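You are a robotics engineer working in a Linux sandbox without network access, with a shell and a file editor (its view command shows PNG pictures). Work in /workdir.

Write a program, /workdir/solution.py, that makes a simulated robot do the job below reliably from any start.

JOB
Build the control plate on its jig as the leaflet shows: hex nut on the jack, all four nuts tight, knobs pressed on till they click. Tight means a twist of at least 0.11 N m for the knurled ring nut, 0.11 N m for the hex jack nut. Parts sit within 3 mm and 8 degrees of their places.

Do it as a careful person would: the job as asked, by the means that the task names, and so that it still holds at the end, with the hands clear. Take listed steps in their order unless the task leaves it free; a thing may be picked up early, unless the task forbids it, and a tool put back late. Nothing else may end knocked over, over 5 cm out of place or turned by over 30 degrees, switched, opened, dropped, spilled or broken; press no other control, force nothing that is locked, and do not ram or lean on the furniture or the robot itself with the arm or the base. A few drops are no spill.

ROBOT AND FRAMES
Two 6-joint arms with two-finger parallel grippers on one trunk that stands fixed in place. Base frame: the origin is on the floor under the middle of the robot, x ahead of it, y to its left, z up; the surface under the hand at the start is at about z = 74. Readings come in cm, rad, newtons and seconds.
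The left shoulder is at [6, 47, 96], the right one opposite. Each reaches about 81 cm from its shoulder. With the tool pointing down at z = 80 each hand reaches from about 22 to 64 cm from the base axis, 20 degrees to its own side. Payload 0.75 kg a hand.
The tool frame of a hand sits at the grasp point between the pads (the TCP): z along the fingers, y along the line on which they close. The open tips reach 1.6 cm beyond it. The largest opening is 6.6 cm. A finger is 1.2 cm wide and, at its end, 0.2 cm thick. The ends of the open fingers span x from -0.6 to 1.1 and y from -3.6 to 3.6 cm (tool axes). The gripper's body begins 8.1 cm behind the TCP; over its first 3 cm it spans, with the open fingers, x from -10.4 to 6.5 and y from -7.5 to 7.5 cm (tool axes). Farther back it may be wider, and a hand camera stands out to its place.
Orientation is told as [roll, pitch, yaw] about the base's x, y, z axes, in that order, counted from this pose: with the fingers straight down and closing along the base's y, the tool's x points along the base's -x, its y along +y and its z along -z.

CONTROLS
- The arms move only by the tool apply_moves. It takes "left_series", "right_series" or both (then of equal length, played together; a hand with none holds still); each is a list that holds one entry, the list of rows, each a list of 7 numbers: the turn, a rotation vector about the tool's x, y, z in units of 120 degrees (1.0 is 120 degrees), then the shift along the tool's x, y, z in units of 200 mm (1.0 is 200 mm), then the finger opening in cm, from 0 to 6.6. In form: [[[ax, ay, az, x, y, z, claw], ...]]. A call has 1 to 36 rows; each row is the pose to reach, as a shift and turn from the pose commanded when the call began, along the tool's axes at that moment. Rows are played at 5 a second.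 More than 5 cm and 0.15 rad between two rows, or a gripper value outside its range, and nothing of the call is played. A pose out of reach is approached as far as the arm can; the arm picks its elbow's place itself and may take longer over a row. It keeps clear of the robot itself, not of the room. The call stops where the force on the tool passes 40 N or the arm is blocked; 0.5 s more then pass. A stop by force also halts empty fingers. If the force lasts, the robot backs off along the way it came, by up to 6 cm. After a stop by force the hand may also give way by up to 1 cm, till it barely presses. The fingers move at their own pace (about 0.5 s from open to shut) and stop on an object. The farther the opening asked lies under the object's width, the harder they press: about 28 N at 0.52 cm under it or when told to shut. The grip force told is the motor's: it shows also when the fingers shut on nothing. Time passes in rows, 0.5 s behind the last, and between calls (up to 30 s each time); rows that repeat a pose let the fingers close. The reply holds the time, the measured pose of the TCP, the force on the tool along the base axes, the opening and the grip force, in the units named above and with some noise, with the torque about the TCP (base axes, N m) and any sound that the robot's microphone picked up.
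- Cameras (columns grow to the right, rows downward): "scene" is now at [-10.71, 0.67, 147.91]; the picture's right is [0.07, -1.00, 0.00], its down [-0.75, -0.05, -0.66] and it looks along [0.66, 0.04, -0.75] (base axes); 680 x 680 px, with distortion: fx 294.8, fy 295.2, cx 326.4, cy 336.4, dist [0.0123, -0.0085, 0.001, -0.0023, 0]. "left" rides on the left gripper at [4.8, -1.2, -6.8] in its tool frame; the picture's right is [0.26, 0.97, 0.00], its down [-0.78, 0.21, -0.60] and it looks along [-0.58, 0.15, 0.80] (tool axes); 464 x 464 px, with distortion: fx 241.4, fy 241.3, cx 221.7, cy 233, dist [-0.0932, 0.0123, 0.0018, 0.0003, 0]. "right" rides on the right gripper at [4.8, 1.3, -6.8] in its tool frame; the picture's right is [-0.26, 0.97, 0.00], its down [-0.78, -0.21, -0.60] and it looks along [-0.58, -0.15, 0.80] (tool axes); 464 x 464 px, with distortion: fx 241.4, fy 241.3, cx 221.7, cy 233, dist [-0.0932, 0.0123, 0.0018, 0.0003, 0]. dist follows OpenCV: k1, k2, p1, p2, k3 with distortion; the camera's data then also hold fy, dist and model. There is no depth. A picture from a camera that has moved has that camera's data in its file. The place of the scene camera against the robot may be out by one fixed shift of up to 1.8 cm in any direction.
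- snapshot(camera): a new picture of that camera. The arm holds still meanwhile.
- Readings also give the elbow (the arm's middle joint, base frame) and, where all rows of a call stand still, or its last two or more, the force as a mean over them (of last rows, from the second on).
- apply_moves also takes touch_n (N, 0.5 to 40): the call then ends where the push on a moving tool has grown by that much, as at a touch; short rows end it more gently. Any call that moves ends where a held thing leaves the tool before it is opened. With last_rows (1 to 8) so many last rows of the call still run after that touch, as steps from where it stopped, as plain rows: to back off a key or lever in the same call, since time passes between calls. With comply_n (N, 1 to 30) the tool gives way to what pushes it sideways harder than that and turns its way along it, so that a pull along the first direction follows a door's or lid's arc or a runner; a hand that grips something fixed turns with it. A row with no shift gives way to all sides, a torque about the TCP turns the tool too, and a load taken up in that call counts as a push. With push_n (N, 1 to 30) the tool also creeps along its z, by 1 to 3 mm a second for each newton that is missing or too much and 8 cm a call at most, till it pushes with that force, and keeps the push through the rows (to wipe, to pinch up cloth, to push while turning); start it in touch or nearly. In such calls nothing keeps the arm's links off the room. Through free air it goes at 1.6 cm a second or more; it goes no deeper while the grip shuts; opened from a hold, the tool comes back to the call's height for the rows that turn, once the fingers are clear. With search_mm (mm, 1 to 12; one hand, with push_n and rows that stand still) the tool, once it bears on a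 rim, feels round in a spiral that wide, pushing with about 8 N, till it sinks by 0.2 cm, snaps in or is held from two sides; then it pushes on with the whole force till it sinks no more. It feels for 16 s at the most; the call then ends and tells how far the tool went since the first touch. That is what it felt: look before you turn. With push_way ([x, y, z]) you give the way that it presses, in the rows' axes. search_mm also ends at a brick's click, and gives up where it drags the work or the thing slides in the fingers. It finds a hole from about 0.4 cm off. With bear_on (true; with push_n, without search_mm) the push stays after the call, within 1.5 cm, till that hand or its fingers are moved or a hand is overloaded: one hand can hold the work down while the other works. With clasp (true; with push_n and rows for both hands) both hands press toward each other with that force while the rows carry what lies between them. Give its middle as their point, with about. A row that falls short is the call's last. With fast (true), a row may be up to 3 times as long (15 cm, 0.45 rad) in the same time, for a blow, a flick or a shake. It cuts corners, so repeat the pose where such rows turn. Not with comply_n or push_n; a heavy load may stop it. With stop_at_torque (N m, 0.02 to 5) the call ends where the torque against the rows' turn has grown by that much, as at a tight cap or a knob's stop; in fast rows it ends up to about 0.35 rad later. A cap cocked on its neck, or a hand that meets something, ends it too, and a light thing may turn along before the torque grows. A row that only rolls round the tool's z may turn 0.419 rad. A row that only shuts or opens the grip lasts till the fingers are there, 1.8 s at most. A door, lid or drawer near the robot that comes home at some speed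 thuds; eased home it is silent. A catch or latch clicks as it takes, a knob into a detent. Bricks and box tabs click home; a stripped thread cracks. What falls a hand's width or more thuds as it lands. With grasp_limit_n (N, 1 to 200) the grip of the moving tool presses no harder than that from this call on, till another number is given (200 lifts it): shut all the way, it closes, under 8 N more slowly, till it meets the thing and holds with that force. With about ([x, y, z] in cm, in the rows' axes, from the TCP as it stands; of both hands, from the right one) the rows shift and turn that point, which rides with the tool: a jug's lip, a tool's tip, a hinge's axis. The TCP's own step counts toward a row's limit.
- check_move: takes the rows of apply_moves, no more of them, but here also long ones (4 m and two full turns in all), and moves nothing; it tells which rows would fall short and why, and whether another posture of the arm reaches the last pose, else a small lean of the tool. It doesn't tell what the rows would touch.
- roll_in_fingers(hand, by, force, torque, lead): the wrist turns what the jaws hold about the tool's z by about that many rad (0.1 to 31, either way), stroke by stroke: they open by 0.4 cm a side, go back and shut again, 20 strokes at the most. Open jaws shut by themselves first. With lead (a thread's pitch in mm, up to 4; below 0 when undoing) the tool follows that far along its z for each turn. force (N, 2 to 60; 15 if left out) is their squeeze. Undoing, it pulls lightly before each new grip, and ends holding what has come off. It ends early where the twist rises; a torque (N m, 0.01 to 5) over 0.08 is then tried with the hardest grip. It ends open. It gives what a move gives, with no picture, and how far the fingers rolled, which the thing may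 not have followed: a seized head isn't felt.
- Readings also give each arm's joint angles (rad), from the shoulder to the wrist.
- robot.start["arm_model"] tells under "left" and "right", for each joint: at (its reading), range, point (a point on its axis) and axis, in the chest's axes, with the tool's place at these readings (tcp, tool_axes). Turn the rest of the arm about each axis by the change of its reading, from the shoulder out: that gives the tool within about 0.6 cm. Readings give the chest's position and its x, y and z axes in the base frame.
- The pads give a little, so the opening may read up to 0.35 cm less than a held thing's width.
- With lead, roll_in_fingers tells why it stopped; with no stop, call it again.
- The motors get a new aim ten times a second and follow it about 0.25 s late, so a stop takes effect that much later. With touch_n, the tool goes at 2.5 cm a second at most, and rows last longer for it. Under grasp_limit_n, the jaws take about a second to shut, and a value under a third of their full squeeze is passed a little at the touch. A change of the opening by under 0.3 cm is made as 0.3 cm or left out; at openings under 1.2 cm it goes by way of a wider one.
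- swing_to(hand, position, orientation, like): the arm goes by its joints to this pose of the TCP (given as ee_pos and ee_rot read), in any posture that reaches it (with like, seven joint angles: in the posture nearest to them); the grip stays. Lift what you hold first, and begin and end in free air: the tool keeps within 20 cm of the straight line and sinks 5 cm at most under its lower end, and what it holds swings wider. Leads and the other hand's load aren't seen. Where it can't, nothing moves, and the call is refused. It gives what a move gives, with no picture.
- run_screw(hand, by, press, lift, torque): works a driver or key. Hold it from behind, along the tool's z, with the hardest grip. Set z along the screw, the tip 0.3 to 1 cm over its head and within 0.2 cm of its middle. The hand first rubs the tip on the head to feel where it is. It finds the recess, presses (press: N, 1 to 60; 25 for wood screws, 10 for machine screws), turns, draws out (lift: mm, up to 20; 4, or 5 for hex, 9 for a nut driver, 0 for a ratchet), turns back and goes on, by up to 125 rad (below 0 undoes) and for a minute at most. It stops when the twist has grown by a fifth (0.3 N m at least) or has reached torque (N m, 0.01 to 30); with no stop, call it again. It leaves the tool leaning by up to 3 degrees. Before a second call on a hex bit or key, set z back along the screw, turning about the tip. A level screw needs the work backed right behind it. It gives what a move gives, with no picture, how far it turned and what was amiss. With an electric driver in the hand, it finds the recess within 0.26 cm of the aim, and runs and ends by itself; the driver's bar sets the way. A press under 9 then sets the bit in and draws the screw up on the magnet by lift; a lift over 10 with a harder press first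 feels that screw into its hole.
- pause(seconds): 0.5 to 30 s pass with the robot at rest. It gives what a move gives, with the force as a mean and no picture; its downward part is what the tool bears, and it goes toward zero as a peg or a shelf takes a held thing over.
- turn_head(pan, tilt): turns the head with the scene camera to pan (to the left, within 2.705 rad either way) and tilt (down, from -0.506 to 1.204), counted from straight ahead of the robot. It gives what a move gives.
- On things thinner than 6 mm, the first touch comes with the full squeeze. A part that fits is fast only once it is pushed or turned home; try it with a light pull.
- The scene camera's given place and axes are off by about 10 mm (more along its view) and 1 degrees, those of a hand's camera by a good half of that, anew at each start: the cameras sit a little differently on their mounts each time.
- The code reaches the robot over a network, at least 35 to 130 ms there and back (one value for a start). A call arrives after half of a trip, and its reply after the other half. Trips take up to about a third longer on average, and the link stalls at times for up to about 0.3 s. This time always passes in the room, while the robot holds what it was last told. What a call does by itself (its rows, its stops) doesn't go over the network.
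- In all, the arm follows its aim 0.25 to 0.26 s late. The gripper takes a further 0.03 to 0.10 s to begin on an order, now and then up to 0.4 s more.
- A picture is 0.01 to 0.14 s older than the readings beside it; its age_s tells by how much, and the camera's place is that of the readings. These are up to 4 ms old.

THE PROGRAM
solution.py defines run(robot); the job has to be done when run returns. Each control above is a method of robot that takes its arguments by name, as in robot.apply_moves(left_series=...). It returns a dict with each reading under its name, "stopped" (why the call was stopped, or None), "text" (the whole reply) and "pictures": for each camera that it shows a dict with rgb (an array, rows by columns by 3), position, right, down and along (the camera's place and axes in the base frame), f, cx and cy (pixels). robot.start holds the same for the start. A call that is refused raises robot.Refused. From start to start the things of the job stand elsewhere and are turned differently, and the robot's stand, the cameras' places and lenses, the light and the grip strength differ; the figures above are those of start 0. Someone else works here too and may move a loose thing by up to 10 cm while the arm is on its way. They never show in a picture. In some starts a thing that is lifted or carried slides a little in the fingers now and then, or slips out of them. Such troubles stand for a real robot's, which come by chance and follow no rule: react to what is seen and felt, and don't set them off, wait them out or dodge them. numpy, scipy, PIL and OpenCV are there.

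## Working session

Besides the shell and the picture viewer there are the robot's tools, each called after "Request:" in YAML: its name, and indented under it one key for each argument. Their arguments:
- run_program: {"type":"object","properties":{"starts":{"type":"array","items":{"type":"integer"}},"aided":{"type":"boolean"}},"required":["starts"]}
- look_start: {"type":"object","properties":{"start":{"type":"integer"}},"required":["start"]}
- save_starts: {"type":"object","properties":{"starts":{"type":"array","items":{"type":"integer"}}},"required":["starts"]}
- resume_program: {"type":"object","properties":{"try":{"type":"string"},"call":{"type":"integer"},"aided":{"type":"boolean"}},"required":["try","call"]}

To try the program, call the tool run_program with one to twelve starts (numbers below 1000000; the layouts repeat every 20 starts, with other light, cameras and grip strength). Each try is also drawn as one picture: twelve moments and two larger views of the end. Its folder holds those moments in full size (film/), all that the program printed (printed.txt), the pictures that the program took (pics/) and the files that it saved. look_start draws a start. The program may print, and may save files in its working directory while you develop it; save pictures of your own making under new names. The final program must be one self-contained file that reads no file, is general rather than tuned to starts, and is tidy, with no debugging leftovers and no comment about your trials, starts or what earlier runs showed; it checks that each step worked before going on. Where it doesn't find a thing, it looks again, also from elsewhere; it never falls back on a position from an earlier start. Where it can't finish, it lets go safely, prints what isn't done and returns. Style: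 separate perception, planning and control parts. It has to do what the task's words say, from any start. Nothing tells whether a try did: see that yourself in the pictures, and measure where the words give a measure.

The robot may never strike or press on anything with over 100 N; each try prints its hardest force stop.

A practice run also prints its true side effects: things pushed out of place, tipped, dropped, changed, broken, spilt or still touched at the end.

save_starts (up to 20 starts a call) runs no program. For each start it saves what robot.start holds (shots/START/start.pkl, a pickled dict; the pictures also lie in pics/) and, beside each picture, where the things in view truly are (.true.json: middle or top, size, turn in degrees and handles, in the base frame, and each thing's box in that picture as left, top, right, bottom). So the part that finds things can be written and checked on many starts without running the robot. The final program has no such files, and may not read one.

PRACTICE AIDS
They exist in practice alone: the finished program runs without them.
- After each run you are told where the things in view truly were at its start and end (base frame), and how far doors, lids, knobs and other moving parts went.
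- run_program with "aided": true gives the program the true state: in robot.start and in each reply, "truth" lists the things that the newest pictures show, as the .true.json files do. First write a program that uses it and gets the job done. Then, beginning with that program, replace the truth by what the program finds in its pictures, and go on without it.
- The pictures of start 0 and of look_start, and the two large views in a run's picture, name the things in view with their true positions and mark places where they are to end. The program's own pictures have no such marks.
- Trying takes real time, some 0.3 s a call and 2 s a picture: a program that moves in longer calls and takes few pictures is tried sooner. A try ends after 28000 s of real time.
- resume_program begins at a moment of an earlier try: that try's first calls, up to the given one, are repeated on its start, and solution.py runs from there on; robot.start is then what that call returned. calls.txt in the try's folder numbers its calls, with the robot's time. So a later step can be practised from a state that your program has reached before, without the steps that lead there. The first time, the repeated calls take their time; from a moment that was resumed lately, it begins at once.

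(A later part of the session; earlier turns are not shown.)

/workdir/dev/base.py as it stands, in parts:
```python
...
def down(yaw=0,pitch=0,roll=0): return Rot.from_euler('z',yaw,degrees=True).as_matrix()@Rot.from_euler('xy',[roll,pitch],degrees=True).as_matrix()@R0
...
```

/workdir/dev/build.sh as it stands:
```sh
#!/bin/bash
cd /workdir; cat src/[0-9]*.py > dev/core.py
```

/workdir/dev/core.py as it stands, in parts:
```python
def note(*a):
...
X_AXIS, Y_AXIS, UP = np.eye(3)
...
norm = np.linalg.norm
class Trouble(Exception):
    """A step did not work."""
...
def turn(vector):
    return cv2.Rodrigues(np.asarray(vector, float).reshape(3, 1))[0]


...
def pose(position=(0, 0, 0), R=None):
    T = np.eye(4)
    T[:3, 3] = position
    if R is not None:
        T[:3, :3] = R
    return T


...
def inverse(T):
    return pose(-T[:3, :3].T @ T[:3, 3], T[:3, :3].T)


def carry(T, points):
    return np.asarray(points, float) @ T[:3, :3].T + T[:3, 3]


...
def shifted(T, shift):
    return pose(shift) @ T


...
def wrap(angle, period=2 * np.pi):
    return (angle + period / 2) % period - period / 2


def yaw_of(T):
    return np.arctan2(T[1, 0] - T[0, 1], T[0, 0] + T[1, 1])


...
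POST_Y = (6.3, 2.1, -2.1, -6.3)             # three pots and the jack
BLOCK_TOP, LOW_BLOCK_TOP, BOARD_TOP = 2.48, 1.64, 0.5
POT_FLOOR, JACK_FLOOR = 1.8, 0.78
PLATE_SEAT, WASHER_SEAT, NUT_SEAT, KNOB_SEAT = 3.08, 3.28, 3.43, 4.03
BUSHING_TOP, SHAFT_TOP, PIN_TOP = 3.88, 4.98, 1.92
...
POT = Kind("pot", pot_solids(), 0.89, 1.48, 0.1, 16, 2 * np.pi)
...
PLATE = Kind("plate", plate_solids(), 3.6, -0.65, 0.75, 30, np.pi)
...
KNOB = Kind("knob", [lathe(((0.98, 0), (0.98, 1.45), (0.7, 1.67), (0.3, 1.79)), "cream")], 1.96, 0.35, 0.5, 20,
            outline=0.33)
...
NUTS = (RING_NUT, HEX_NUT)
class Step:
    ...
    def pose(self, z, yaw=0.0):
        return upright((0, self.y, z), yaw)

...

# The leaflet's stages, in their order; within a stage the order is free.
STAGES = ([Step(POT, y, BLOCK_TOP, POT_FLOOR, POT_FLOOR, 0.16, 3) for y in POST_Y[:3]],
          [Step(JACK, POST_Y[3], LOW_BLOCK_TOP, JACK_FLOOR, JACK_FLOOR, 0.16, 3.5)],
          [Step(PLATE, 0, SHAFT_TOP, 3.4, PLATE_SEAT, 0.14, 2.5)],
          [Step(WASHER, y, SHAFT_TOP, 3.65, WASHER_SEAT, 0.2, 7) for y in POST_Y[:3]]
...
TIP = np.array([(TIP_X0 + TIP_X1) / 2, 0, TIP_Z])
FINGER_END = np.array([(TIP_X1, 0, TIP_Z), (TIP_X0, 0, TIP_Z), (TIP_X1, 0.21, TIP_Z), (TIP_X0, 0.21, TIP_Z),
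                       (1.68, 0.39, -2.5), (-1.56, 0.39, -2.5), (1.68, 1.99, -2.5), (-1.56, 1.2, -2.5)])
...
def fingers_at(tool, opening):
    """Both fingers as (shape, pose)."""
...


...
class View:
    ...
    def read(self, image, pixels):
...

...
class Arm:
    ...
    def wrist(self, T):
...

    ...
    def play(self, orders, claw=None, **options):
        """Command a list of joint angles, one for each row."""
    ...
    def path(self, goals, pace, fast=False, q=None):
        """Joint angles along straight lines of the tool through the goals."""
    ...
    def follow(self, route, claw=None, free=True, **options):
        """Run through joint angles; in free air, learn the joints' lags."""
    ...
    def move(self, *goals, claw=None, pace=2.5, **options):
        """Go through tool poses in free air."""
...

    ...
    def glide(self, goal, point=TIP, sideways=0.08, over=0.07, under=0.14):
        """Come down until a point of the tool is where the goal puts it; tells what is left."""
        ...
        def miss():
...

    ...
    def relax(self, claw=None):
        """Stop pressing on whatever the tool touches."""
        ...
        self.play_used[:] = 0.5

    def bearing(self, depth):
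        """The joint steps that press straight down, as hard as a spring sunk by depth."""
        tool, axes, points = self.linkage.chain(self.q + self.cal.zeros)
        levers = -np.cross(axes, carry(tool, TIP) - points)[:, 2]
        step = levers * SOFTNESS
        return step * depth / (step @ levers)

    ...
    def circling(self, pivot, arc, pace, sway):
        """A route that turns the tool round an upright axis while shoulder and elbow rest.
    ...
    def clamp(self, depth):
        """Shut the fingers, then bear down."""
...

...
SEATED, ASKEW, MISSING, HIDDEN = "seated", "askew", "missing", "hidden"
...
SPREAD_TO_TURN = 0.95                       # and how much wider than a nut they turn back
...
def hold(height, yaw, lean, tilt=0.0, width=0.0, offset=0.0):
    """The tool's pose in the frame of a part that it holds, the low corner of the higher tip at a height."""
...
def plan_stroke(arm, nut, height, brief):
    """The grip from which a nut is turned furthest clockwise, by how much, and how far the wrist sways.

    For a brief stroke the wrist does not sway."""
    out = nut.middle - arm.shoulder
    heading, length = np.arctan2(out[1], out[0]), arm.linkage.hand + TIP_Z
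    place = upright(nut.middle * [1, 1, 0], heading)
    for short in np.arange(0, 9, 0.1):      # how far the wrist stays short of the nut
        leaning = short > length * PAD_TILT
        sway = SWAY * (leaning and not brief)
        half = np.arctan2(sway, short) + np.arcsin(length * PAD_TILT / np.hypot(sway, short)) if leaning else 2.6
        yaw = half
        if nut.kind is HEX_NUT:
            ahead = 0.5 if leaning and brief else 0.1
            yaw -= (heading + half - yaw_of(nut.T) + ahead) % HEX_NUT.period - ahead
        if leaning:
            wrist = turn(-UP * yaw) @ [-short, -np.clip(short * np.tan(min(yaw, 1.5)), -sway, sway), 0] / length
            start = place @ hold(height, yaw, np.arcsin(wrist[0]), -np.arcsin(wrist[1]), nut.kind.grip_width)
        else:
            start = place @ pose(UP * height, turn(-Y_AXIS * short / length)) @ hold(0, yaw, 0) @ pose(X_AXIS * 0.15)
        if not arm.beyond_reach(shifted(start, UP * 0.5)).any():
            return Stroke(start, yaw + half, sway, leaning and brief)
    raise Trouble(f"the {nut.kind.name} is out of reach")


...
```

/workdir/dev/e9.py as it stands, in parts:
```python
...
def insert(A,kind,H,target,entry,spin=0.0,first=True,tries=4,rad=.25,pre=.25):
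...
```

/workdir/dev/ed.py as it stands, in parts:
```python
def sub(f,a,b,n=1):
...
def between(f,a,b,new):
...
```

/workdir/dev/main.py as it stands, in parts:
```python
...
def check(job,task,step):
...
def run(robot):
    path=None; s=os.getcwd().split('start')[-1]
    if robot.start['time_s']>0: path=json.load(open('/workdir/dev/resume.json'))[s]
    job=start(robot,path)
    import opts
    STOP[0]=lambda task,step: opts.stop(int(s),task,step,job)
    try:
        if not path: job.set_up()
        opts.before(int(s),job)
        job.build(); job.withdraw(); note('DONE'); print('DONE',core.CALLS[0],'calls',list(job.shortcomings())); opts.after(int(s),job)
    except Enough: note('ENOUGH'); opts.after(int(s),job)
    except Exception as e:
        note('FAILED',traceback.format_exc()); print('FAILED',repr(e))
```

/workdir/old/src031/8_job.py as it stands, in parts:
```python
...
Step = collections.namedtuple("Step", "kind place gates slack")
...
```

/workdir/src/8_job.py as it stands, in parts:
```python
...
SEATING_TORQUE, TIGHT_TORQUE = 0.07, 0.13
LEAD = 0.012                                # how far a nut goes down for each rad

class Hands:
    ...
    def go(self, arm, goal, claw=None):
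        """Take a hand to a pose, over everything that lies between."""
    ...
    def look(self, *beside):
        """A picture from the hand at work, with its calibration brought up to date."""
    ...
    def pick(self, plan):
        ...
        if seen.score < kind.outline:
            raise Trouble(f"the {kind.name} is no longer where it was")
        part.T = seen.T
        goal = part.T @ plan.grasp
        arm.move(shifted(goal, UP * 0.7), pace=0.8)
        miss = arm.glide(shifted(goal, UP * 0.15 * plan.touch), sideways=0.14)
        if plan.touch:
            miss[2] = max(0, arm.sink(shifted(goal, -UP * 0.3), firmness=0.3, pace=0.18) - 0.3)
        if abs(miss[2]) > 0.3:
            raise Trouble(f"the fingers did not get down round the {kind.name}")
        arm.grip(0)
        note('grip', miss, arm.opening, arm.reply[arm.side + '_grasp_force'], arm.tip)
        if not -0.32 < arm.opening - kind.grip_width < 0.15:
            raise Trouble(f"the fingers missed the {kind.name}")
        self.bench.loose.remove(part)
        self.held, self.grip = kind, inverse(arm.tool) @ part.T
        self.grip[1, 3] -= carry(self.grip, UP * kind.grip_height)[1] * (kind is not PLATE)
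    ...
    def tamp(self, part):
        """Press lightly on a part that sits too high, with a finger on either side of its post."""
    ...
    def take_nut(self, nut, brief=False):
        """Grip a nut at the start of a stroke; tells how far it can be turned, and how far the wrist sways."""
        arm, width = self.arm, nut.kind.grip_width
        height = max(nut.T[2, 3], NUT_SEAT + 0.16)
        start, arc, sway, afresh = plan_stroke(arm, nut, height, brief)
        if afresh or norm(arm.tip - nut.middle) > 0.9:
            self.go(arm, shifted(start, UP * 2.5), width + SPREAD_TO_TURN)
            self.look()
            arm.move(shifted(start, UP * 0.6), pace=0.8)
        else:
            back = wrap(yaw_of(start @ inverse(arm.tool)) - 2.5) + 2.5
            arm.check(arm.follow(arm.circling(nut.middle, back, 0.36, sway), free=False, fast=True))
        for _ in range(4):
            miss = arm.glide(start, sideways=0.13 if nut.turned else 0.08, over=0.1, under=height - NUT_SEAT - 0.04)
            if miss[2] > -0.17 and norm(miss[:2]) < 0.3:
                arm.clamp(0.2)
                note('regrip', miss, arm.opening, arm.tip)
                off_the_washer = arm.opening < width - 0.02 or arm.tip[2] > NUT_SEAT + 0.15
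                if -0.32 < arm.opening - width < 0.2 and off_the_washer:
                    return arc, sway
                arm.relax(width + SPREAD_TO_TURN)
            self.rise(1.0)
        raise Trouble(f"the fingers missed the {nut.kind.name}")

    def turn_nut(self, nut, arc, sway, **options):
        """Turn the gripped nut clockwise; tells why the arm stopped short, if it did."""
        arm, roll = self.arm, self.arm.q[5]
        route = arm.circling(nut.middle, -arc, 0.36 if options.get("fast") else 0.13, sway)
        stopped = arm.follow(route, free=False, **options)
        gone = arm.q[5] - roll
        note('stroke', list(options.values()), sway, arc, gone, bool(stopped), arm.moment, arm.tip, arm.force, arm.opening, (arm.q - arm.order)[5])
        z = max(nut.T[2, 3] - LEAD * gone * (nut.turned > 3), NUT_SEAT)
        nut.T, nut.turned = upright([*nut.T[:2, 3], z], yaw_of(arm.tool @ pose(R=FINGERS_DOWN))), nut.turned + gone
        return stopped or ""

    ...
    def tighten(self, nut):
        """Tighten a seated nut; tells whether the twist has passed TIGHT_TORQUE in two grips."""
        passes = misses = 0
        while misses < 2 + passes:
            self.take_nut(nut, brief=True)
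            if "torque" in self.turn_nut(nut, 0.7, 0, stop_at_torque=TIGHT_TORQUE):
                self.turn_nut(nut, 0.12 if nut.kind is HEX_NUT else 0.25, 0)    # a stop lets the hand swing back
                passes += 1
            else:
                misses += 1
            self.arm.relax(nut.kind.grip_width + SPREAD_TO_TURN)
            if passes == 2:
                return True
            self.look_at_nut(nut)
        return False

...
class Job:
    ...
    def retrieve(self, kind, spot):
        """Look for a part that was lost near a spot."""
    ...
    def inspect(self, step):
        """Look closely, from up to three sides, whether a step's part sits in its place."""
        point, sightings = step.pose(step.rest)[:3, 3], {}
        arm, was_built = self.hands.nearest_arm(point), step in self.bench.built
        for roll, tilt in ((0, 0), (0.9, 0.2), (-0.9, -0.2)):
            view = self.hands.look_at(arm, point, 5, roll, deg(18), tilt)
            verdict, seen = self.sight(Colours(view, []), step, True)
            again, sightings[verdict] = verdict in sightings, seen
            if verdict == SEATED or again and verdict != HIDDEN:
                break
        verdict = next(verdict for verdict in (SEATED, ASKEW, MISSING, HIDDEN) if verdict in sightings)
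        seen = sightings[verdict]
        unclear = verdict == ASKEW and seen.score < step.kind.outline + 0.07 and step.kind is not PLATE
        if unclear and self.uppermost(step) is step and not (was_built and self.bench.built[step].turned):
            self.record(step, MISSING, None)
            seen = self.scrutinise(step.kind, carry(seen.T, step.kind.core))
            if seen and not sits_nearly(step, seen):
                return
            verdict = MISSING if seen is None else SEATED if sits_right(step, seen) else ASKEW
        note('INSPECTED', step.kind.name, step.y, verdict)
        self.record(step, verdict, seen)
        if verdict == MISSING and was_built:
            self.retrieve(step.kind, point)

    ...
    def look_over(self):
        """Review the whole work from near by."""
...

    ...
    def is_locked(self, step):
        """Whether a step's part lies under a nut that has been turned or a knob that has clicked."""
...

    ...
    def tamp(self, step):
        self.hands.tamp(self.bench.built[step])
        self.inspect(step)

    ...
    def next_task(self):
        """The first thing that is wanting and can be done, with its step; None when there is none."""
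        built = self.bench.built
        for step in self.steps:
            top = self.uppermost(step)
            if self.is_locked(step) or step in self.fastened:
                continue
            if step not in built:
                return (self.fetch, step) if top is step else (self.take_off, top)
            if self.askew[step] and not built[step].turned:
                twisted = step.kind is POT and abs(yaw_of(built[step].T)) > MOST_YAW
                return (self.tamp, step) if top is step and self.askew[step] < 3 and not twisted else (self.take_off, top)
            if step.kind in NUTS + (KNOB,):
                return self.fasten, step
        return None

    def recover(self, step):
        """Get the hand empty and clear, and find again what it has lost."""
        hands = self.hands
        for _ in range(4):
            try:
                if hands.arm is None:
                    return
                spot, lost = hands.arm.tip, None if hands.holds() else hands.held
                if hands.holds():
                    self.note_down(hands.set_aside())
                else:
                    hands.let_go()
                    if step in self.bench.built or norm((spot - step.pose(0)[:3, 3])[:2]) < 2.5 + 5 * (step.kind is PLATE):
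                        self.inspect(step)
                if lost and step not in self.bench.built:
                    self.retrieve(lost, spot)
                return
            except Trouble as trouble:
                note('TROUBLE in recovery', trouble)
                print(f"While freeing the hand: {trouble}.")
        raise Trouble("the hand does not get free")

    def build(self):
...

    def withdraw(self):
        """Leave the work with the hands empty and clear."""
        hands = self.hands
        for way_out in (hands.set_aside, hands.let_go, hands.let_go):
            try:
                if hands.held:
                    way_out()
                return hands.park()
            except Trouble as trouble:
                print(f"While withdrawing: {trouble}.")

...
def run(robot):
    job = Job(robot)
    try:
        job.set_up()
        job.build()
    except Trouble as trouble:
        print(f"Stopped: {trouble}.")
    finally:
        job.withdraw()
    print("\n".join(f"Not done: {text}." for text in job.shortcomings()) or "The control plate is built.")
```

```bash
cd /workdir && mkdir -p old/src041 && cp src/*.py old/src041/ && cat dev/ed.py && cat > /tmp/e.py <<'EOF'
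import sys; sys.path.insert(0,'/workdir/dev')
from ed import *
s=open(m).read().rstrip('\n')
open(m,'w').write(s+'''


def finger_ends(tool, opening):
    """How low the gripping edge of each finger reaches."""
    return np.array([carry(T, FINGER_END[:2])[:, 2].min() for _, T in fingers_at(tool, opening)])
''')
sub(p,'''            start = place @ hold(height, yaw, np.arcsin(wrist[0]), -np.arcsin(wrist[1]), nut.kind.grip_width)
        else:
            start = place @ pose(UP * height, turn(-Y_AXIS * short / length)) @ hold(0, yaw, 0) @ pose(X_AXIS * 0.15)
''','''            start = place @ hold(0, yaw, np.arcsin(wrist[0]), -np.arcsin(wrist[1]))
        else:
            start = place @ pose(R=turn(-Y_AXIS * short / length)) @ hold(0, yaw, 0) @ pose(X_AXIS * 0.15)
        start = shifted(start, UP * (height - finger_ends(start, nut.kind.grip_width).mean()))
''')
sub(a,'''    def bearing(self, depth):''','''    def steady(self, claw=None):
        """Ease the shoulder off, so that the tool neither creeps nor bears down."""
        order = self.order.copy()
        order[1] -= 0.012 * (self.play_used[1] > 0.6)
        self.check(self.play([order] * 2, claw))

    def bearing(self, depth):''')
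between(j,'''        height = max(nut.T[2, 3], NUT_SEAT + 0.16)''','''    def turn_nut(self''','''        height = max(nut.T[2, 3], NUT_SEAT + 0.19)
        start, arc, sway, afresh = plan_stroke(arm, nut, height, brief)
        if afresh or norm(arm.tip - nut.middle) > 1.2:
            self.go(arm, shifted(start, UP * 2.5), width + SPREAD_TO_TURN)
            self.look()
            arm.move(shifted(start, UP * 0.6), pace=0.8)
        else:
            back = wrap(yaw_of(start @ inverse(arm.tool)) - 2.5) + 2.5
            arm.check(arm.follow(arm.circling(nut.middle, back, 0.36, sway), free=False, fast=True))
        for _ in range(8):
            arm.glide(start, sideways=0.13 if nut.turned else 0.08, over=0.1,
                      under=finger_ends(start, width).min() - OVER_THE_WASHER)
            arm.steady()
            ends, off = finger_ends(arm.tool, width), norm((arm.tip - carry(start, TIP))[:2])
            note('poised', ends, off)
            if ends.min() > OVER_THE_WASHER and ends.max() < height + 0.15 and off < 0.3:
                arm.clamp(0.2)
                rise = finger_ends(arm.tool, width).mean() - ends.mean()
                note('regrip', rise, arm.opening, arm.tip)
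                if rise > 0.3:
                    raise Trouble(f"the fingers have jumped on the {nut.kind.name}")
                off_the_washer = arm.opening < width - 0.02 or ends.min() + rise > NUT_SEAT + 0.15
                if -0.32 < arm.opening - width < 0.2 and off_the_washer:
                    return arc, sway
                arm.steady(width + SPREAD_TO_TURN)
                self.rise(1.0)
            elif ends.max() > height + 0.3:
                self.rise(1.0)
        raise Trouble(f"the fingers missed the {nut.kind.name}")

''')
sub(j,'''LEAD = 0.012 ''','''OVER_THE_WASHER = NUT_SEAT + 0.05           # fingers that shut lower than this catch on its edge
LEAD = 0.012 ''')
s=open(j).read().replace("self.arm.relax(nut.kind.grip_width + SPREAD_TO_TURN)","self.arm.steady(nut.kind.grip_width + SPREAD_TO_TURN)"); open(j,'w').write(s)
sub(j,"if abs(miss[2]) > 0.3:","if abs(miss[2]) > (0.55 if kind is KNOB else 0.3):")
sub(j,'''        verdict = next(verdict for verdict in (SEATED, ASKEW, MISSING, HIDDEN) if verdict in sightings)
        seen = sightings[verdict]
''','''        verdict = next(verdict for verdict in (SEATED, ASKEW, MISSING, HIDDEN) if verdict in sightings)
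        seen = sightings[verdict]
        if self.is_locked(step) and seen.score < step.kind.outline + 0.07:
            verdict = HIDDEN
''')
sub(j,'''        self.hands.tamp(self.bench.built[step])
''','''        self.troubles[step] += 4 * self.is_locked(step)
        self.hands.tamp(self.bench.built[step])
''')
sub(j,'''            if self.is_locked(step) or step in self.fastened:
                continue
            if step not in built:''','''            if self.is_locked(step) or step in self.fastened:
                if step.kind is PLATE and self.askew[step]:
                    return self.tamp, step
                continue
            if step not in built:''')
sub(j,'''                if lost and step not in self.bench.built:
                    self.retrieve(lost, spot)
''','''                if lost and step not in self.bench.built:
                    self.retrieve(lost, spot)
                if step.kind in NUTS and step in self.bench.built:
                    self.inspect(PLATE_STEP)
                    self.look_over()
''')
sub(j,'''    def withdraw(self):''','''    def audit(self):
        """See whether the plate and the pots under it still sit right."""
        for step in [PLATE_STEP] + POT_STEPS:
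            self.inspect(step)

    def withdraw(self):''')
sub(j,'''        job.build()
''','''        job.build()
        job.audit()
''')
sub(m,'''STAGES = ([Step(POT, y, BLOCK_TOP, POT_FLOOR, POT_FLOOR, 0.16, 3) for y in POST_Y[:3]],''','''STAGES = (POT_STEPS,''')
sub(m,'''          [Step(PLATE, 0, SHAFT_TOP, 3.4, PLATE_SEAT, 0.14, 2.5)],''','''          [PLATE_STEP],''')
sub(m,'''# The leaflet's stages, in''','''POT_STEPS = [Step(POT, y, BLOCK_TOP, POT_FLOOR, POT_FLOOR, 0.16, 3) for y in POST_Y[:3]]
PLATE_STEP = Step(PLATE, 0, SHAFT_TOP, 3.4, PLATE_SEAT, 0.14, 2.5)
# The leaflet's stages, in''')
sub('/workdir/dev/main.py',"job.build(); job.withdraw()","job.build(); job.audit(); job.withdraw()")
EOF
python3 /tmp/e.py && bash dev/build.sh && diff old/src041/8_job.py src/8_job.py | head -120; cat > solution.py <<'EOF'
import sys; sys.path.insert(0,'/workdir/dev')
from main import run
EOF
```

```text
def sub(f,a,b,n=1):
    s=open(f).read(); assert s.count(a)>=1,(f,a); open(f,'w').write(s.replace(a,b,n))
def between(f,a,b,new):
    s=open(f).read(); i=s.index(a); j=s.index(b,i) if b else len(s); open(f,'w').write(s[:i]+new+s[j:])
g,m,v,f,a,see,p,j=['/workdir/src/'+n for n in('1_geometry.py','2_models.py','3_view.py','4_find.py','5_arm.py','6_see.py','7_plan.py','8_job.py')]
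5a6
> OVER_THE_WASHER = NUT_SEAT + 0.05           # fingers that shut lower than this catch on its edge
121c122
<         if abs(miss[2]) > 0.3:
---
>         if abs(miss[2]) > (0.55 if kind is KNOB else 0.3):
269c270
<         height = max(nut.T[2, 3], NUT_SEAT + 0.16)
---
>         height = max(nut.T[2, 3], NUT_SEAT + 0.19)
271c272
<         if afresh or norm(arm.tip - nut.middle) > 0.9:
---
>         if afresh or norm(arm.tip - nut.middle) > 1.2:
278,280c279,285
<         for _ in range(4):
<             miss = arm.glide(start, sideways=0.13 if nut.turned else 0.08, over=0.1, under=height - NUT_SEAT - 0.04)
<             if miss[2] > -0.17 and norm(miss[:2]) < 0.3:
---
>         for _ in range(8):
>             arm.glide(start, sideways=0.13 if nut.turned else 0.08, over=0.1,
>                       under=finger_ends(start, width).min() - OVER_THE_WASHER)
>             arm.steady()
>             ends, off = finger_ends(arm.tool, width), norm((arm.tip - carry(start, TIP))[:2])
>             note('poised', ends, off)
>             if ends.min() > OVER_THE_WASHER and ends.max() < height + 0.15 and off < 0.3:
282,283c287,291
<                 note('regrip', miss, arm.opening, arm.tip)
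<                 off_the_washer = arm.opening < width - 0.02 or arm.tip[2] > NUT_SEAT + 0.15
---
>                 rise = finger_ends(arm.tool, width).mean() - ends.mean()
>                 note('regrip', rise, arm.opening, arm.tip)
>                 if rise > 0.3:
>                     raise Trouble(f"the fingers have jumped on the {nut.kind.name}")
>                 off_the_washer = arm.opening < width - 0.02 or ends.min() + rise > NUT_SEAT + 0.15
286,287c294,297
<                 arm.relax(width + SPREAD_TO_TURN)
<             self.rise(1.0)
---
>                 arm.steady(width + SPREAD_TO_TURN)
>                 self.rise(1.0)
>             elif ends.max() > height + 0.3:
>                 self.rise(1.0)
320c330
<             self.arm.relax(nut.kind.grip_width + SPREAD_TO_TURN)
---
>             self.arm.steady(nut.kind.grip_width + SPREAD_TO_TURN)
332c342
<             self.arm.relax(nut.kind.grip_width + SPREAD_TO_TURN)
---
>             self.arm.steady(nut.kind.grip_width + SPREAD_TO_TURN)
469a480,481
>         if self.is_locked(step) and seen.score < step.kind.outline + 0.07:
>             verdict = HIDDEN
578a591
>         self.troubles[step] += 4 * self.is_locked(step)
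609a623,624
>                 if step.kind is PLATE and self.askew[step]:
>                     return self.tamp, step
635a651,653
>                 if step.kind in NUTS and step in self.bench.built:
>                     self.inspect(PLATE_STEP)
>                     self.look_over()
658a677,681
>     def audit(self):
>         """See whether the plate and the pots under it still sit right."""
>         for step in [PLATE_STEP] + POT_STEPS:
>             self.inspect(step)
> 
686a710
>         job.audit()
```

```bash
cd /workdir; ls; ls runs | tail -20; cat solution.py; cat dev/opts.py; wc -l src/*.py; cat dev/assemble.py; cat dev/head.txt; cat dev/build.sh
```

```text
dev
final.py
old
pics
runs
shots
solution.py
src
start0
v
036_start144
037_start147
038_start150
039_start155
040_start147
041_start160
041_start161
041_start163
041_start164
041_start165
041_start166
041_start167
041_start168
041_start169
041_start170
041_start171
041_start172
042_start166
043_start166
044_start166
import sys; sys.path.insert(0,'/workdir/dev')
from main import run
from harness import *
import main
def stop(s,task,step,job): return time.time()-main.T0>75*60
def before(s,job): pass
def after(s,job): pass
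    19 src/0_dev.py
   186 src/1_geometry.py
   201 src/2_models.py
   167 src/3_view.py
   372 src/4_find.py
   393 src/5_arm.py
   155 src/6_see.py
   305 src/7_plan.py
   715 src/8_job.py
  2513 total
import re,glob,sys
head=open('/workdir/dev/head.txt').read()
body=''.join(open(f).read() for f in sorted(glob.glob('/workdir/src/[1-9]*.py')))
body=''.join(l for l in body.splitlines(True) if not re.match(r'\s*(note|SHOW|CHECK|TEXT)\(',l))
body=re.sub(r'\n{4,}','\n\n\n',body)
body=re.sub(r'\n+(# =====)',r'\n\n\n\1',body)
out=sys.argv[1] if len(sys.argv)>1 else '/workdir/final.py'
open(out,'w').write(head+body.rstrip()+'\n'); compile(open(out).read(),out,'exec'); print(len((head+body).splitlines()),'lines; long:',sum(len(l)>120 for l in body.splitlines()))
"""Builds the control plate on its jig: pots, jack, plate, washers, nuts and knobs, in the leaflet's order.

Perception fits models of the station and the parts to the pictures of the hand cameras, and keeps each arm
calibrated against the jig. Planning chooses grasps, ways and strokes. Control moves the soft arms, feels for
touches, clicks and twist, and checks each step before the next. Lengths are in cm, angles in rad.
"""

#!/bin/bash
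cd /workdir; cat src/[0-9]*.py > dev/core.py
```

```bash
cd /workdir; cat src/5_arm.py
```

```text
# ============================================================ control: one arm

FLANGE = np.array([[0, 0, 1.0], [0, 1, 0], [-1, 0, 0]])
FINGERS_DOWN = np.diag([-1.0, 1, -1])
JOINT_AXES = (UP, Y_AXIS, Y_AXIS, X_AXIS, Y_AXIS, X_AXIS)
FULL_OPEN = 6.6
SOFTNESS = np.array([0, 1, 0.9, 2.5, 2.3, 0])
CREEP = 0.04                                # how far a hand that has come down sinks on in one call
LEARNING = (0.4, 0.6, 0.3, 0.3, 0.3, 0.3)
SURE_PLAY = (0.7, 0.9, 0.7, 0.7, 0.7, 0.7)


class Linkage:
    """The arm's kinematics. Joints: waist, shoulder, elbow bend, forearm roll, wrist pitch, wrist roll."""

    def __init__(self, model, chest):
        points = np.array(model["point"], float)
        self.shoulder = points[1] + chest
        self.upper, self.fore = norm(points[3] - points[1]), norm(points[5] - points[3])
        self.hand = norm(model["tcp"] - points[5])
        self.reach = np.sqrt(self.upper ** 2 + self.fore ** 2 + 2 * self.upper * self.fore * np.cos(0.39))
        rise = np.arcsin((points[3, 2] - points[1, 2]) / self.upper)
        if (points[3] - points[1])[:2] @ (points[5] - points[1])[:2] < 0:
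            rise = np.pi - rise
        self.lowest = model["range"][1][1] - model["at"][1] - rise
        self.roll_limit = model["range"][6][1]

    def chain(self, q):
        """Tool pose, and the axis and a point of each joint."""
        R, at, axes, points = np.eye(3), self.shoulder, [], []
        for axis, angle, length in zip(JOINT_AXES, q, (0, self.upper, self.fore, 0, 0, self.hand)):
            axes.append(R @ axis)
            points.append(at)
            R = R @ turn(axis * angle)
            at = at + R[:, 0] * length
        return pose(at, R @ FLANGE), np.array(axes), np.array(points)

    def tool(self, q):
        return self.chain(q)[0]

    def joints(self, T):
        """Joint angles for a tool pose or a stack of them; beyond reach the elbow is straight."""
        wrist = T[..., :3, 3] - self.hand * T[..., :3, 2] - self.shoulder
        waist = np.arctan2(wrist[..., 1], wrist[..., 0])
        cosine = ((wrist * wrist).sum(-1) - self.upper ** 2 - self.fore ** 2) / (2 * self.upper * self.fore)
        bend = np.arccos(np.clip(cosine, -1, 1))
        shoulder = (-np.arctan2(wrist[..., 2], norm(wrist[..., :2], axis=-1))
                    - np.arctan2(self.fore * np.sin(bend), self.upper + self.fore * np.cos(bend)))
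        forearm = Rotation.from_euler("ZY", np.c_[waist.ravel(), (shoulder + bend).ravel()]).as_matrix()
        M = forearm.reshape(waist.shape + (3, 3)).swapaxes(-1, -2) @ T[..., :3, :3] @ FLANGE.T
        return np.stack([waist, shoulder, bend, np.arctan2(M[..., 1, 0], -M[..., 2, 0]),
                         np.arccos(np.clip(M[..., 0, 0], -1, 1)), np.arctan2(M[..., 0, 1], M[..., 0, 2])], -1)

    def slack(self, q):
        """The smallest angle left to a limit or a singular posture."""
        _, shoulder, bend, forearm, pitch, roll = np.moveaxis(q, -1, 0)
        return np.min([self.lowest - 0.04 - shoulder, (bend - 0.36) / 2, 2.7 - bend, 1.5 - abs(forearm),
                       pitch - 0.3, 2.1 - pitch, self.roll_limit - 0.12 - abs(roll)], axis=0)


class Calibration:
    """Kalman filter for where the arm truly is: its base, its joints' zeros and its camera's mount."""

    SIGHTING = np.diag(np.square([0.02] * 3 + [0.0008] * 3))

    def __init__(self, linkage, base, mount):
        self.linkage, self.base, self.mount = linkage, base, mount.copy()
        self.zeros = np.zeros(6)
        self.spread = np.diag(np.square([2.0, 2.0, 0.7, 0.006, 0.006, 0.05]
                                        + [0.02, 0.012, 0.012, 0.045, 0.04, 0.055] + [0.45] * 3 + [0.008] * 3))

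    def tool(self, q):
        return self.base @ self.linkage.tool(q + self.zeros)

    def joints(self, T):
        return self.linkage.joints(inverse(self.base) @ T) - self.zeros

    def rates(self, q, pivot):
        """The twist of the camera about pivot for each unit of each unknown."""
        tool, axes, points = self.linkage.chain(q + self.zeros)
        axes, points, camera = axes @ self.base[:3, :3].T, carry(self.base, points), self.base @ tool @ self.mount
        frame = (self.base @ tool)[:3, :3].T

        def spins(directions, through):
            return np.c_[np.cross(directions, pivot - through), directions]

        def slides(directions):
            return np.c_[directions, np.zeros((3, 3))]

        return np.vstack([slides(np.eye(3)), spins(np.eye(3), np.zeros(3)), spins(axes, points),
                          slides(frame), spins(frame, camera[:3, 3])]).T

    def doubt(self, q, pivot):
        J = self.rates(q, pivot)
        return J @ self.spread @ J.T + self.SIGHTING

    def absorb(self, J, error, noise):
        gain = self.spread @ J.T @ np.linalg.inv(J @ self.spread @ J.T + noise)
        step = gain @ error
        self.spread = self.spread - gain @ J @ self.spread
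        self.spread = (self.spread + self.spread.T) / 2
        self.base = twist(step[:6], np.zeros(3)) @ self.base
        self.zeros = self.zeros + step[6:12]
        self.mount = twist(step[12:], self.mount[:3, 3]) @ self.mount

    def learn_camera(self, q, camera, information, pivot):
        """Take in a measured camera pose."""
        self.spread[:3, :3] += np.eye(3) * 0.012 ** 2
        noise = np.linalg.inv(information + 1e-3 * np.eye(6)) + self.SIGHTING
        error = untwist(camera @ inverse(self.tool(q) @ self.mount), pivot)
        self.absorb(self.rates(q, pivot), error, noise)

    def learn_mount(self, mount, information):
        """Take in a measured pose of the camera in the tool frame."""
        noise = np.linalg.inv(information + 1e-3 * np.eye(6)) + self.SIGHTING / 2
        self.absorb(np.eye(18)[12:], untwist(mount @ inverse(self.mount), self.mount[:3, 3]), noise)


class Arm:
    """Moves one arm in the work frame, making up for the friction of its joints."""

    def __init__(self, robot, side):
        self.robot, self.side = robot, side
        self.linkage = Linkage(robot.start["arm_model"][side], np.array(robot.start["chest position"]))
        self.clicks = 0                 # how many have been heard
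        self.take(robot.start)
        self.told_mount = inverse(self.linkage.tool(self.q)) @ View(robot.start["pictures"][side]).told
        self.cal = Calibration(self.linkage, np.eye(4), self.told_mount)
        self.order = self.q.copy()      # the joint angles last commanded
        self.in_step = False            # whether that order is known exactly
        self.claw = FULL_OPEN
        # How far each joint stays off its order after it has moved up (row 0) or down (row 1).
        self.lag = np.array([[-2, 4, -4, -3, -3, -5], [2, 45, 9, 3, 6, 5]]) * 1e-3
        self.play_used = np.full(6, 0.5)    # 1 where a joint is about to move up, 0 where down

    def take(self, reply):
        R = Rotation.from_euler("xyz", reply[self.side + "_ee_rot"]).as_matrix() @ FINGERS_DOWN
        self.q = self.linkage.joints(pose(reply[self.side + "_ee_pos"], R))
        self.opening = reply[self.side + "_width"]
        self.force = np.array(reply[self.side + "_force"])
        self.moment = np.array(reply[self.side + "_moment"])
        self.reply = reply
        self.clicks += "snap" in reply["text"] or "click" in reply["text"]
        TEXT(self.side, reply)

    @property
    def tool(self):
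        return self.cal.tool(self.q)

    def slack(self, T):
        return self.linkage.slack(self.cal.joints(T))

    @property
    def tip(self):
        return carry(self.tool, TIP)

    @property
    def shoulder(self):
        return carry(self.cal.base, self.linkage.shoulder)

    def wrist(self, T):
        return T[:3, 3] - self.linkage.hand * T[:3, 2]

    def beyond_reach(self, T):
        """The level way by which the wrist lies too far out for a tool pose, zero if it does not."""
        out = self.wrist(T) - self.shoulder
        return unit(out * [1, 1, 0]) * max(0, norm(out[:2]) - np.sqrt(self.linkage.reach ** 2 - out[2] ** 2))

    def call(self, control, **arguments):
        try:
            return getattr(self.robot, control)(**arguments)
        except self.robot.Refused as refusal:
            raise Trouble(f"a move was refused: {refusal}") from None

    def snapshot(self):
        view = View(self.robot.snapshot(camera=self.side)["pictures"][self.side])
        view.q, view.opening = self.q, self.opening
        self.locate(view)
        return view

    def locate(self, view):
        """Set a view's camera and fingers from the calibration."""
        view.tool = self.cal.tool(view.q)
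        view.T = view.tool @ self.cal.mount
        view.screens = fingers_at(view.tool, view.opening)

    def play(self, orders, claw=None, **options):
        """Command a list of joint angles, one for each row."""
        self.claw = self.claw if claw is None else float(np.clip(claw, 0, FULL_OPEN))
        poses, last = [], self.order
        for order in orders:
            step = untwist(inverse(self.linkage.tool(last)) @ self.linkage.tool(order), np.zeros(3))
            swing = max(norm(step[3:]), abs(order - last).max())
            parts = int(max(norm(step[:3]) / 4.2, swing / (0.4 if options.get("fast") else 0.135))) + 1
            poses += [last + (order - last) * (k + 1) / parts for k in range(parts)]
            last = order
        while poses:
            back, rows = inverse(self.linkage.tool(self.order)), []
            for order in poses[:36]:
                step = untwist(back @ self.linkage.tool(order), np.zeros(3))
                if rows and norm(step[3:]) > 2.6:
                    break
                rows.append([*map(float, step[3:] / deg(120)), *map(float, step[:3] / 20), self.claw])
            reply = self.call("apply_moves", **{self.side + "_series": [rows]}, **options)
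            band = np.maximum(self.lag[1] - self.lag[0], 2e-3) * SURE_PLAY
            for order in poses[:len(rows)]:
                self.play_used, self.order = np.clip(self.play_used + (order - self.order) / band, 0, 1), order
            poses = poses[len(rows):]
            self.take(reply)
            if reply["stopped"]:
                self.lose_step()
                return reply["stopped"]
        return None

    def lose_step(self):
        """Guess the order, after the robot has changed it by itself."""
        self.order, self.play_used, self.in_step = self.q - self.lag.mean(0), np.full(6, 0.5), False

    def swing(self, q):
        """Go to joint angles by an absolute order, so that the commanded pose is known exactly."""
        T = self.linkage.tool(q)
        angles = Rotation.from_matrix(T[:3, :3] @ FINGERS_DOWN).as_euler("xyz")
        reply = self.call("swing_to", hand=self.side, position=T[:3, 3].tolist(), orientation=angles.tolist())
        self.take(reply)
        self.lose_step()
        if not reply["stopped"]:
            self.order, self.in_step = q.copy(), True
        self.check(reply["stopped"])

    def path(self, goals, pace, fast=False, q=None):
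        """Joint angles along straight lines of the tool through the goals."""
        route, q = [], self.q if q is None else q
        for goal in goals:
            start, end = self.cal.tool(q), self.cal.joints(goal)
            if self.linkage.slack(end) < -0.05:
                raise Trouble("out of reach")
            count = int(max(norm(goal[:3, 3] - start[:3, 3]) / pace, norm(goal[:3, 2] - start[:3, 2]) / 0.08,
                            abs(end[5] - q[5]) / (0.35 if fast else 0.125))) + 1
            for share in np.arange(1, count + 1) / count:
                axis = unit(start[:3, 2] + share * (goal[:3, 2] - start[:3, 2]))
                side = unit(np.cross(axis, X_AXIS))
                joints = self.cal.joints(pose(start[:3, 3] + share * (goal[:3, 3] - start[:3, 3]),
                                              np.c_[np.cross(side, axis), side, axis]))
                joints[5] = q[5] + share * (end[5] - q[5])
                route.append(joints)
            q = end
        return route

    def orders(self, route):
        """The orders for a route, each joint ahead by its lag, and the way that each joint moves last."""
        at, order, heading, orders = self.q, self.order, np.zeros(6), []
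        for q in route:
            moves = abs(q - at) > 6e-4
            heading = np.where(moves, np.sign(q - at), heading)
            order = np.where(moves, q - np.where(heading > 0, *self.lag), order)
            at = np.where(moves, q, at)
            orders.append(order)
        return orders, heading

    def follow(self, route, claw=None, free=True, **options):
        """Run through joint angles; in free air, learn the joints' lags."""
        start, (orders, heading) = self.q, self.orders(route)
        stopped = self.play(orders + orders[-1:], claw, **options)
        if free and self.in_step:
            for j in np.flatnonzero(heading):
                row, gone = int(heading[j] < 0), (self.q[j] - start[j]) * heading[j]
                lag = self.q[j] - self.order[j]
                if abs(gone) > 2e-3 or (self.lag[row, j] - lag) * heading[j] > 0:
                    self.lag[row, j] += np.clip(LEARNING[j] * (lag - self.lag[row, j]), -0.005, 0.005)
        return stopped

    def move(self, *goals, claw=None, pace=2.5, **options):
        """Go through tool poses in free air."""
        self.check(self.follow(self.path(goals, pace, options.get("fast")), claw, **options))

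    def steps(self, shift, point=TIP):
        """Joint steps for a small shift of a point of the tool, by the shoulder and the light wrist joints."""
        tool, axes, points = self.linkage.chain(self.q + self.cal.zeros)
        rates = np.cross(axes, carry(tool, point) - points) @ self.cal.base[:3, :3].T
        ease = np.array([0.1, 1, 0.1, 1, 1, 0])
        return ease * (np.linalg.pinv(rates.T * ease) @ shift)

    def taken_up(self, step):
        """The order at which the joints are just about to follow a step."""
        band = (self.lag[1] - self.lag[0]) * SURE_PLAY
        ahead = np.minimum(band * (1 - self.play_used), np.maximum(self.q - self.order - self.lag[0] + 1.5e-3, 0))
        return self.order + np.where(step > 4e-4, ahead, 0) - np.where(step < -4e-4, band * self.play_used, 0)

    def nudge(self, shift, point=TIP):
        """Shift the tool a little from where it is."""
        step, count = self.steps(shift, point), int(norm(shift) / 0.2) + 1
        if shift[2] < 0.1:
            step[1] = max(step[1], 0)
        order = self.taken_up(step)
        self.check(self.play([order + step * min(1, (k + 1) / count) for k in range(count + 1)]))

    def glide(self, goal, point=TIP, sideways=0.08, over=0.07, under=0.14):
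        """Come down until a point of the tool is where the goal puts it; tells what is left."""
        for left in range(8, -1, -1):
            miss = carry(goal, point) - carry(self.tool, point)
            drop = -miss[2]
            aligned = norm(miss[:2]) < sideways * (1 + 0.2 * max(0, 5 - left))
            too_low = drop < -under and left > 2
            if left == 0 or aligned and drop < over and not too_low:
                note('glide', 8 - left, miss)
                return miss
            if too_low:
                self.move(shifted(self.tool, UP * (1.2 - drop)), shifted(goal, UP * 0.5), pace=0.5)
            else:
                share = 1.0 if drop < 0.3 and (aligned or left < 4) else 0.6
                self.nudge(np.r_[miss[:2], -max(drop * share - CREEP, 0)], point)

    def sink(self, goal, point=TIP, firmness=0.45, pace=0.25):
        """Come down to a goal until the tool bears lightly on something; tells how high over the goal it is."""
        def miss():
            return carry(goal, point) - carry(self.tool, point)

        owed = 0.0
        for _ in range(14):
            left = -miss()[2]
            if left < 0.08 or owed > firmness:
                break
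            step = min(left, pace + 0.15 * (owed < 0.05 and left > 0.6))
            self.nudge(np.r_[miss()[:2], -step], point)
            owed = max(0, owed + step - left - miss()[2])
        note('sink', _, owed, miss(), self.force)
        return -miss()[2]

    def relax(self, claw=None):
        """Stop pressing on whatever the tool touches."""
        self.check(self.play([self.q - self.lag.mean(0)] * 2, claw))
        self.play_used[:] = 0.5

    def steady(self, claw=None):
        """Ease the shoulder off, so that the tool neither creeps nor bears down."""
        order = self.order.copy()
        order[1] -= 0.012 * (self.play_used[1] > 0.6)
        self.check(self.play([order] * 2, claw))

    def bearing(self, depth):
        """The joint steps that press straight down, as hard as a spring sunk by depth."""
        tool, axes, points = self.linkage.chain(self.q + self.cal.zeros)
        levers = -np.cross(axes, carry(tool, TIP) - points)[:, 2]
        step = levers * SOFTNESS
        return step * depth / (step @ levers)

    def wiggle(self, radius, depth, spin=0.0, turns=3):
        """Bear down while the wrist leads the tool round a widening spiral."""
        down = self.bearing(depth)
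        order, share = self.taken_up(down * [0, 1, 0, 0, 0, 0]) + down, np.arange(1, 11 * turns + 1) / (11 * turns)
        size, phase = (0.08 + radius * share) / 21.5, 2 * np.pi * turns * share
        orders = np.tile(order, (len(share), 1))
        orders[:, 3:] += np.c_[size * np.sin(phase), size * np.cos(phase), spin * np.sin(phase * 5 / 3)]
        self.check(self.play([*orders, order, order]))

    def wipe(self, shift):
        """Feel down to what lies under the tool, and bear on it lightly through a level shift."""
        step = self.steps(shift)
        orders = [self.order + step * share for share in np.clip(np.arange(-8, 21) / 16, 0, 1.15)]
        self.play(orders, push_n=5, push_way=(-self.tool[2, :3]).tolist())
        self.lose_step()

    def circling(self, pivot, arc, pace, sway):
        """A route that turns the tool round an upright axis while shoulder and elbow rest.

        The wrist sways sideways by up to sway, to keep the fingers level where the tool has to lean."""
        start, route = self.tool, []
        out = unit((pivot - self.shoulder) * [1, 1, 0])
        side, behind = np.cross(UP, out), pivot - self.wrist(start)
        for angle in np.linspace(0, arc, int(abs(arc) / pace) + 2)[1:]:
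            T, q = twist(np.r_[0, 0, 0, UP * angle], pivot) @ start, self.q.copy()
            if sway:
                offset = np.clip((behind @ out) * (T[:3, 1] @ out) / max(T[:3, 1] @ side, 0.01), -sway, sway)
                q[0] += (offset + behind @ side) / ((pivot - behind - self.shoulder) @ out)
            wrist = self.wrist(self.cal.tool(q))
            R = turn(np.cross(unit(pivot - self.wrist(T)), unit(pivot - wrist))) @ T[:3, :3]
            route.append(self.cal.joints(pose(wrist + self.linkage.hand * R[:, 2], R)))
        return route

    def clamp(self, depth):
        """Shut the fingers, then bear down."""
        down = self.bearing(depth)
        self.play([self.order, self.taken_up(down * [0, 1, 0, 0, 0, 0]) + down], 0)

    @staticmethod
    def check(stopped):
        if stopped:
            raise Trouble("the arm was stopped")

    def grip(self, opening):
        """Move the fingers alone."""
        self.play([self.order], opening)
```

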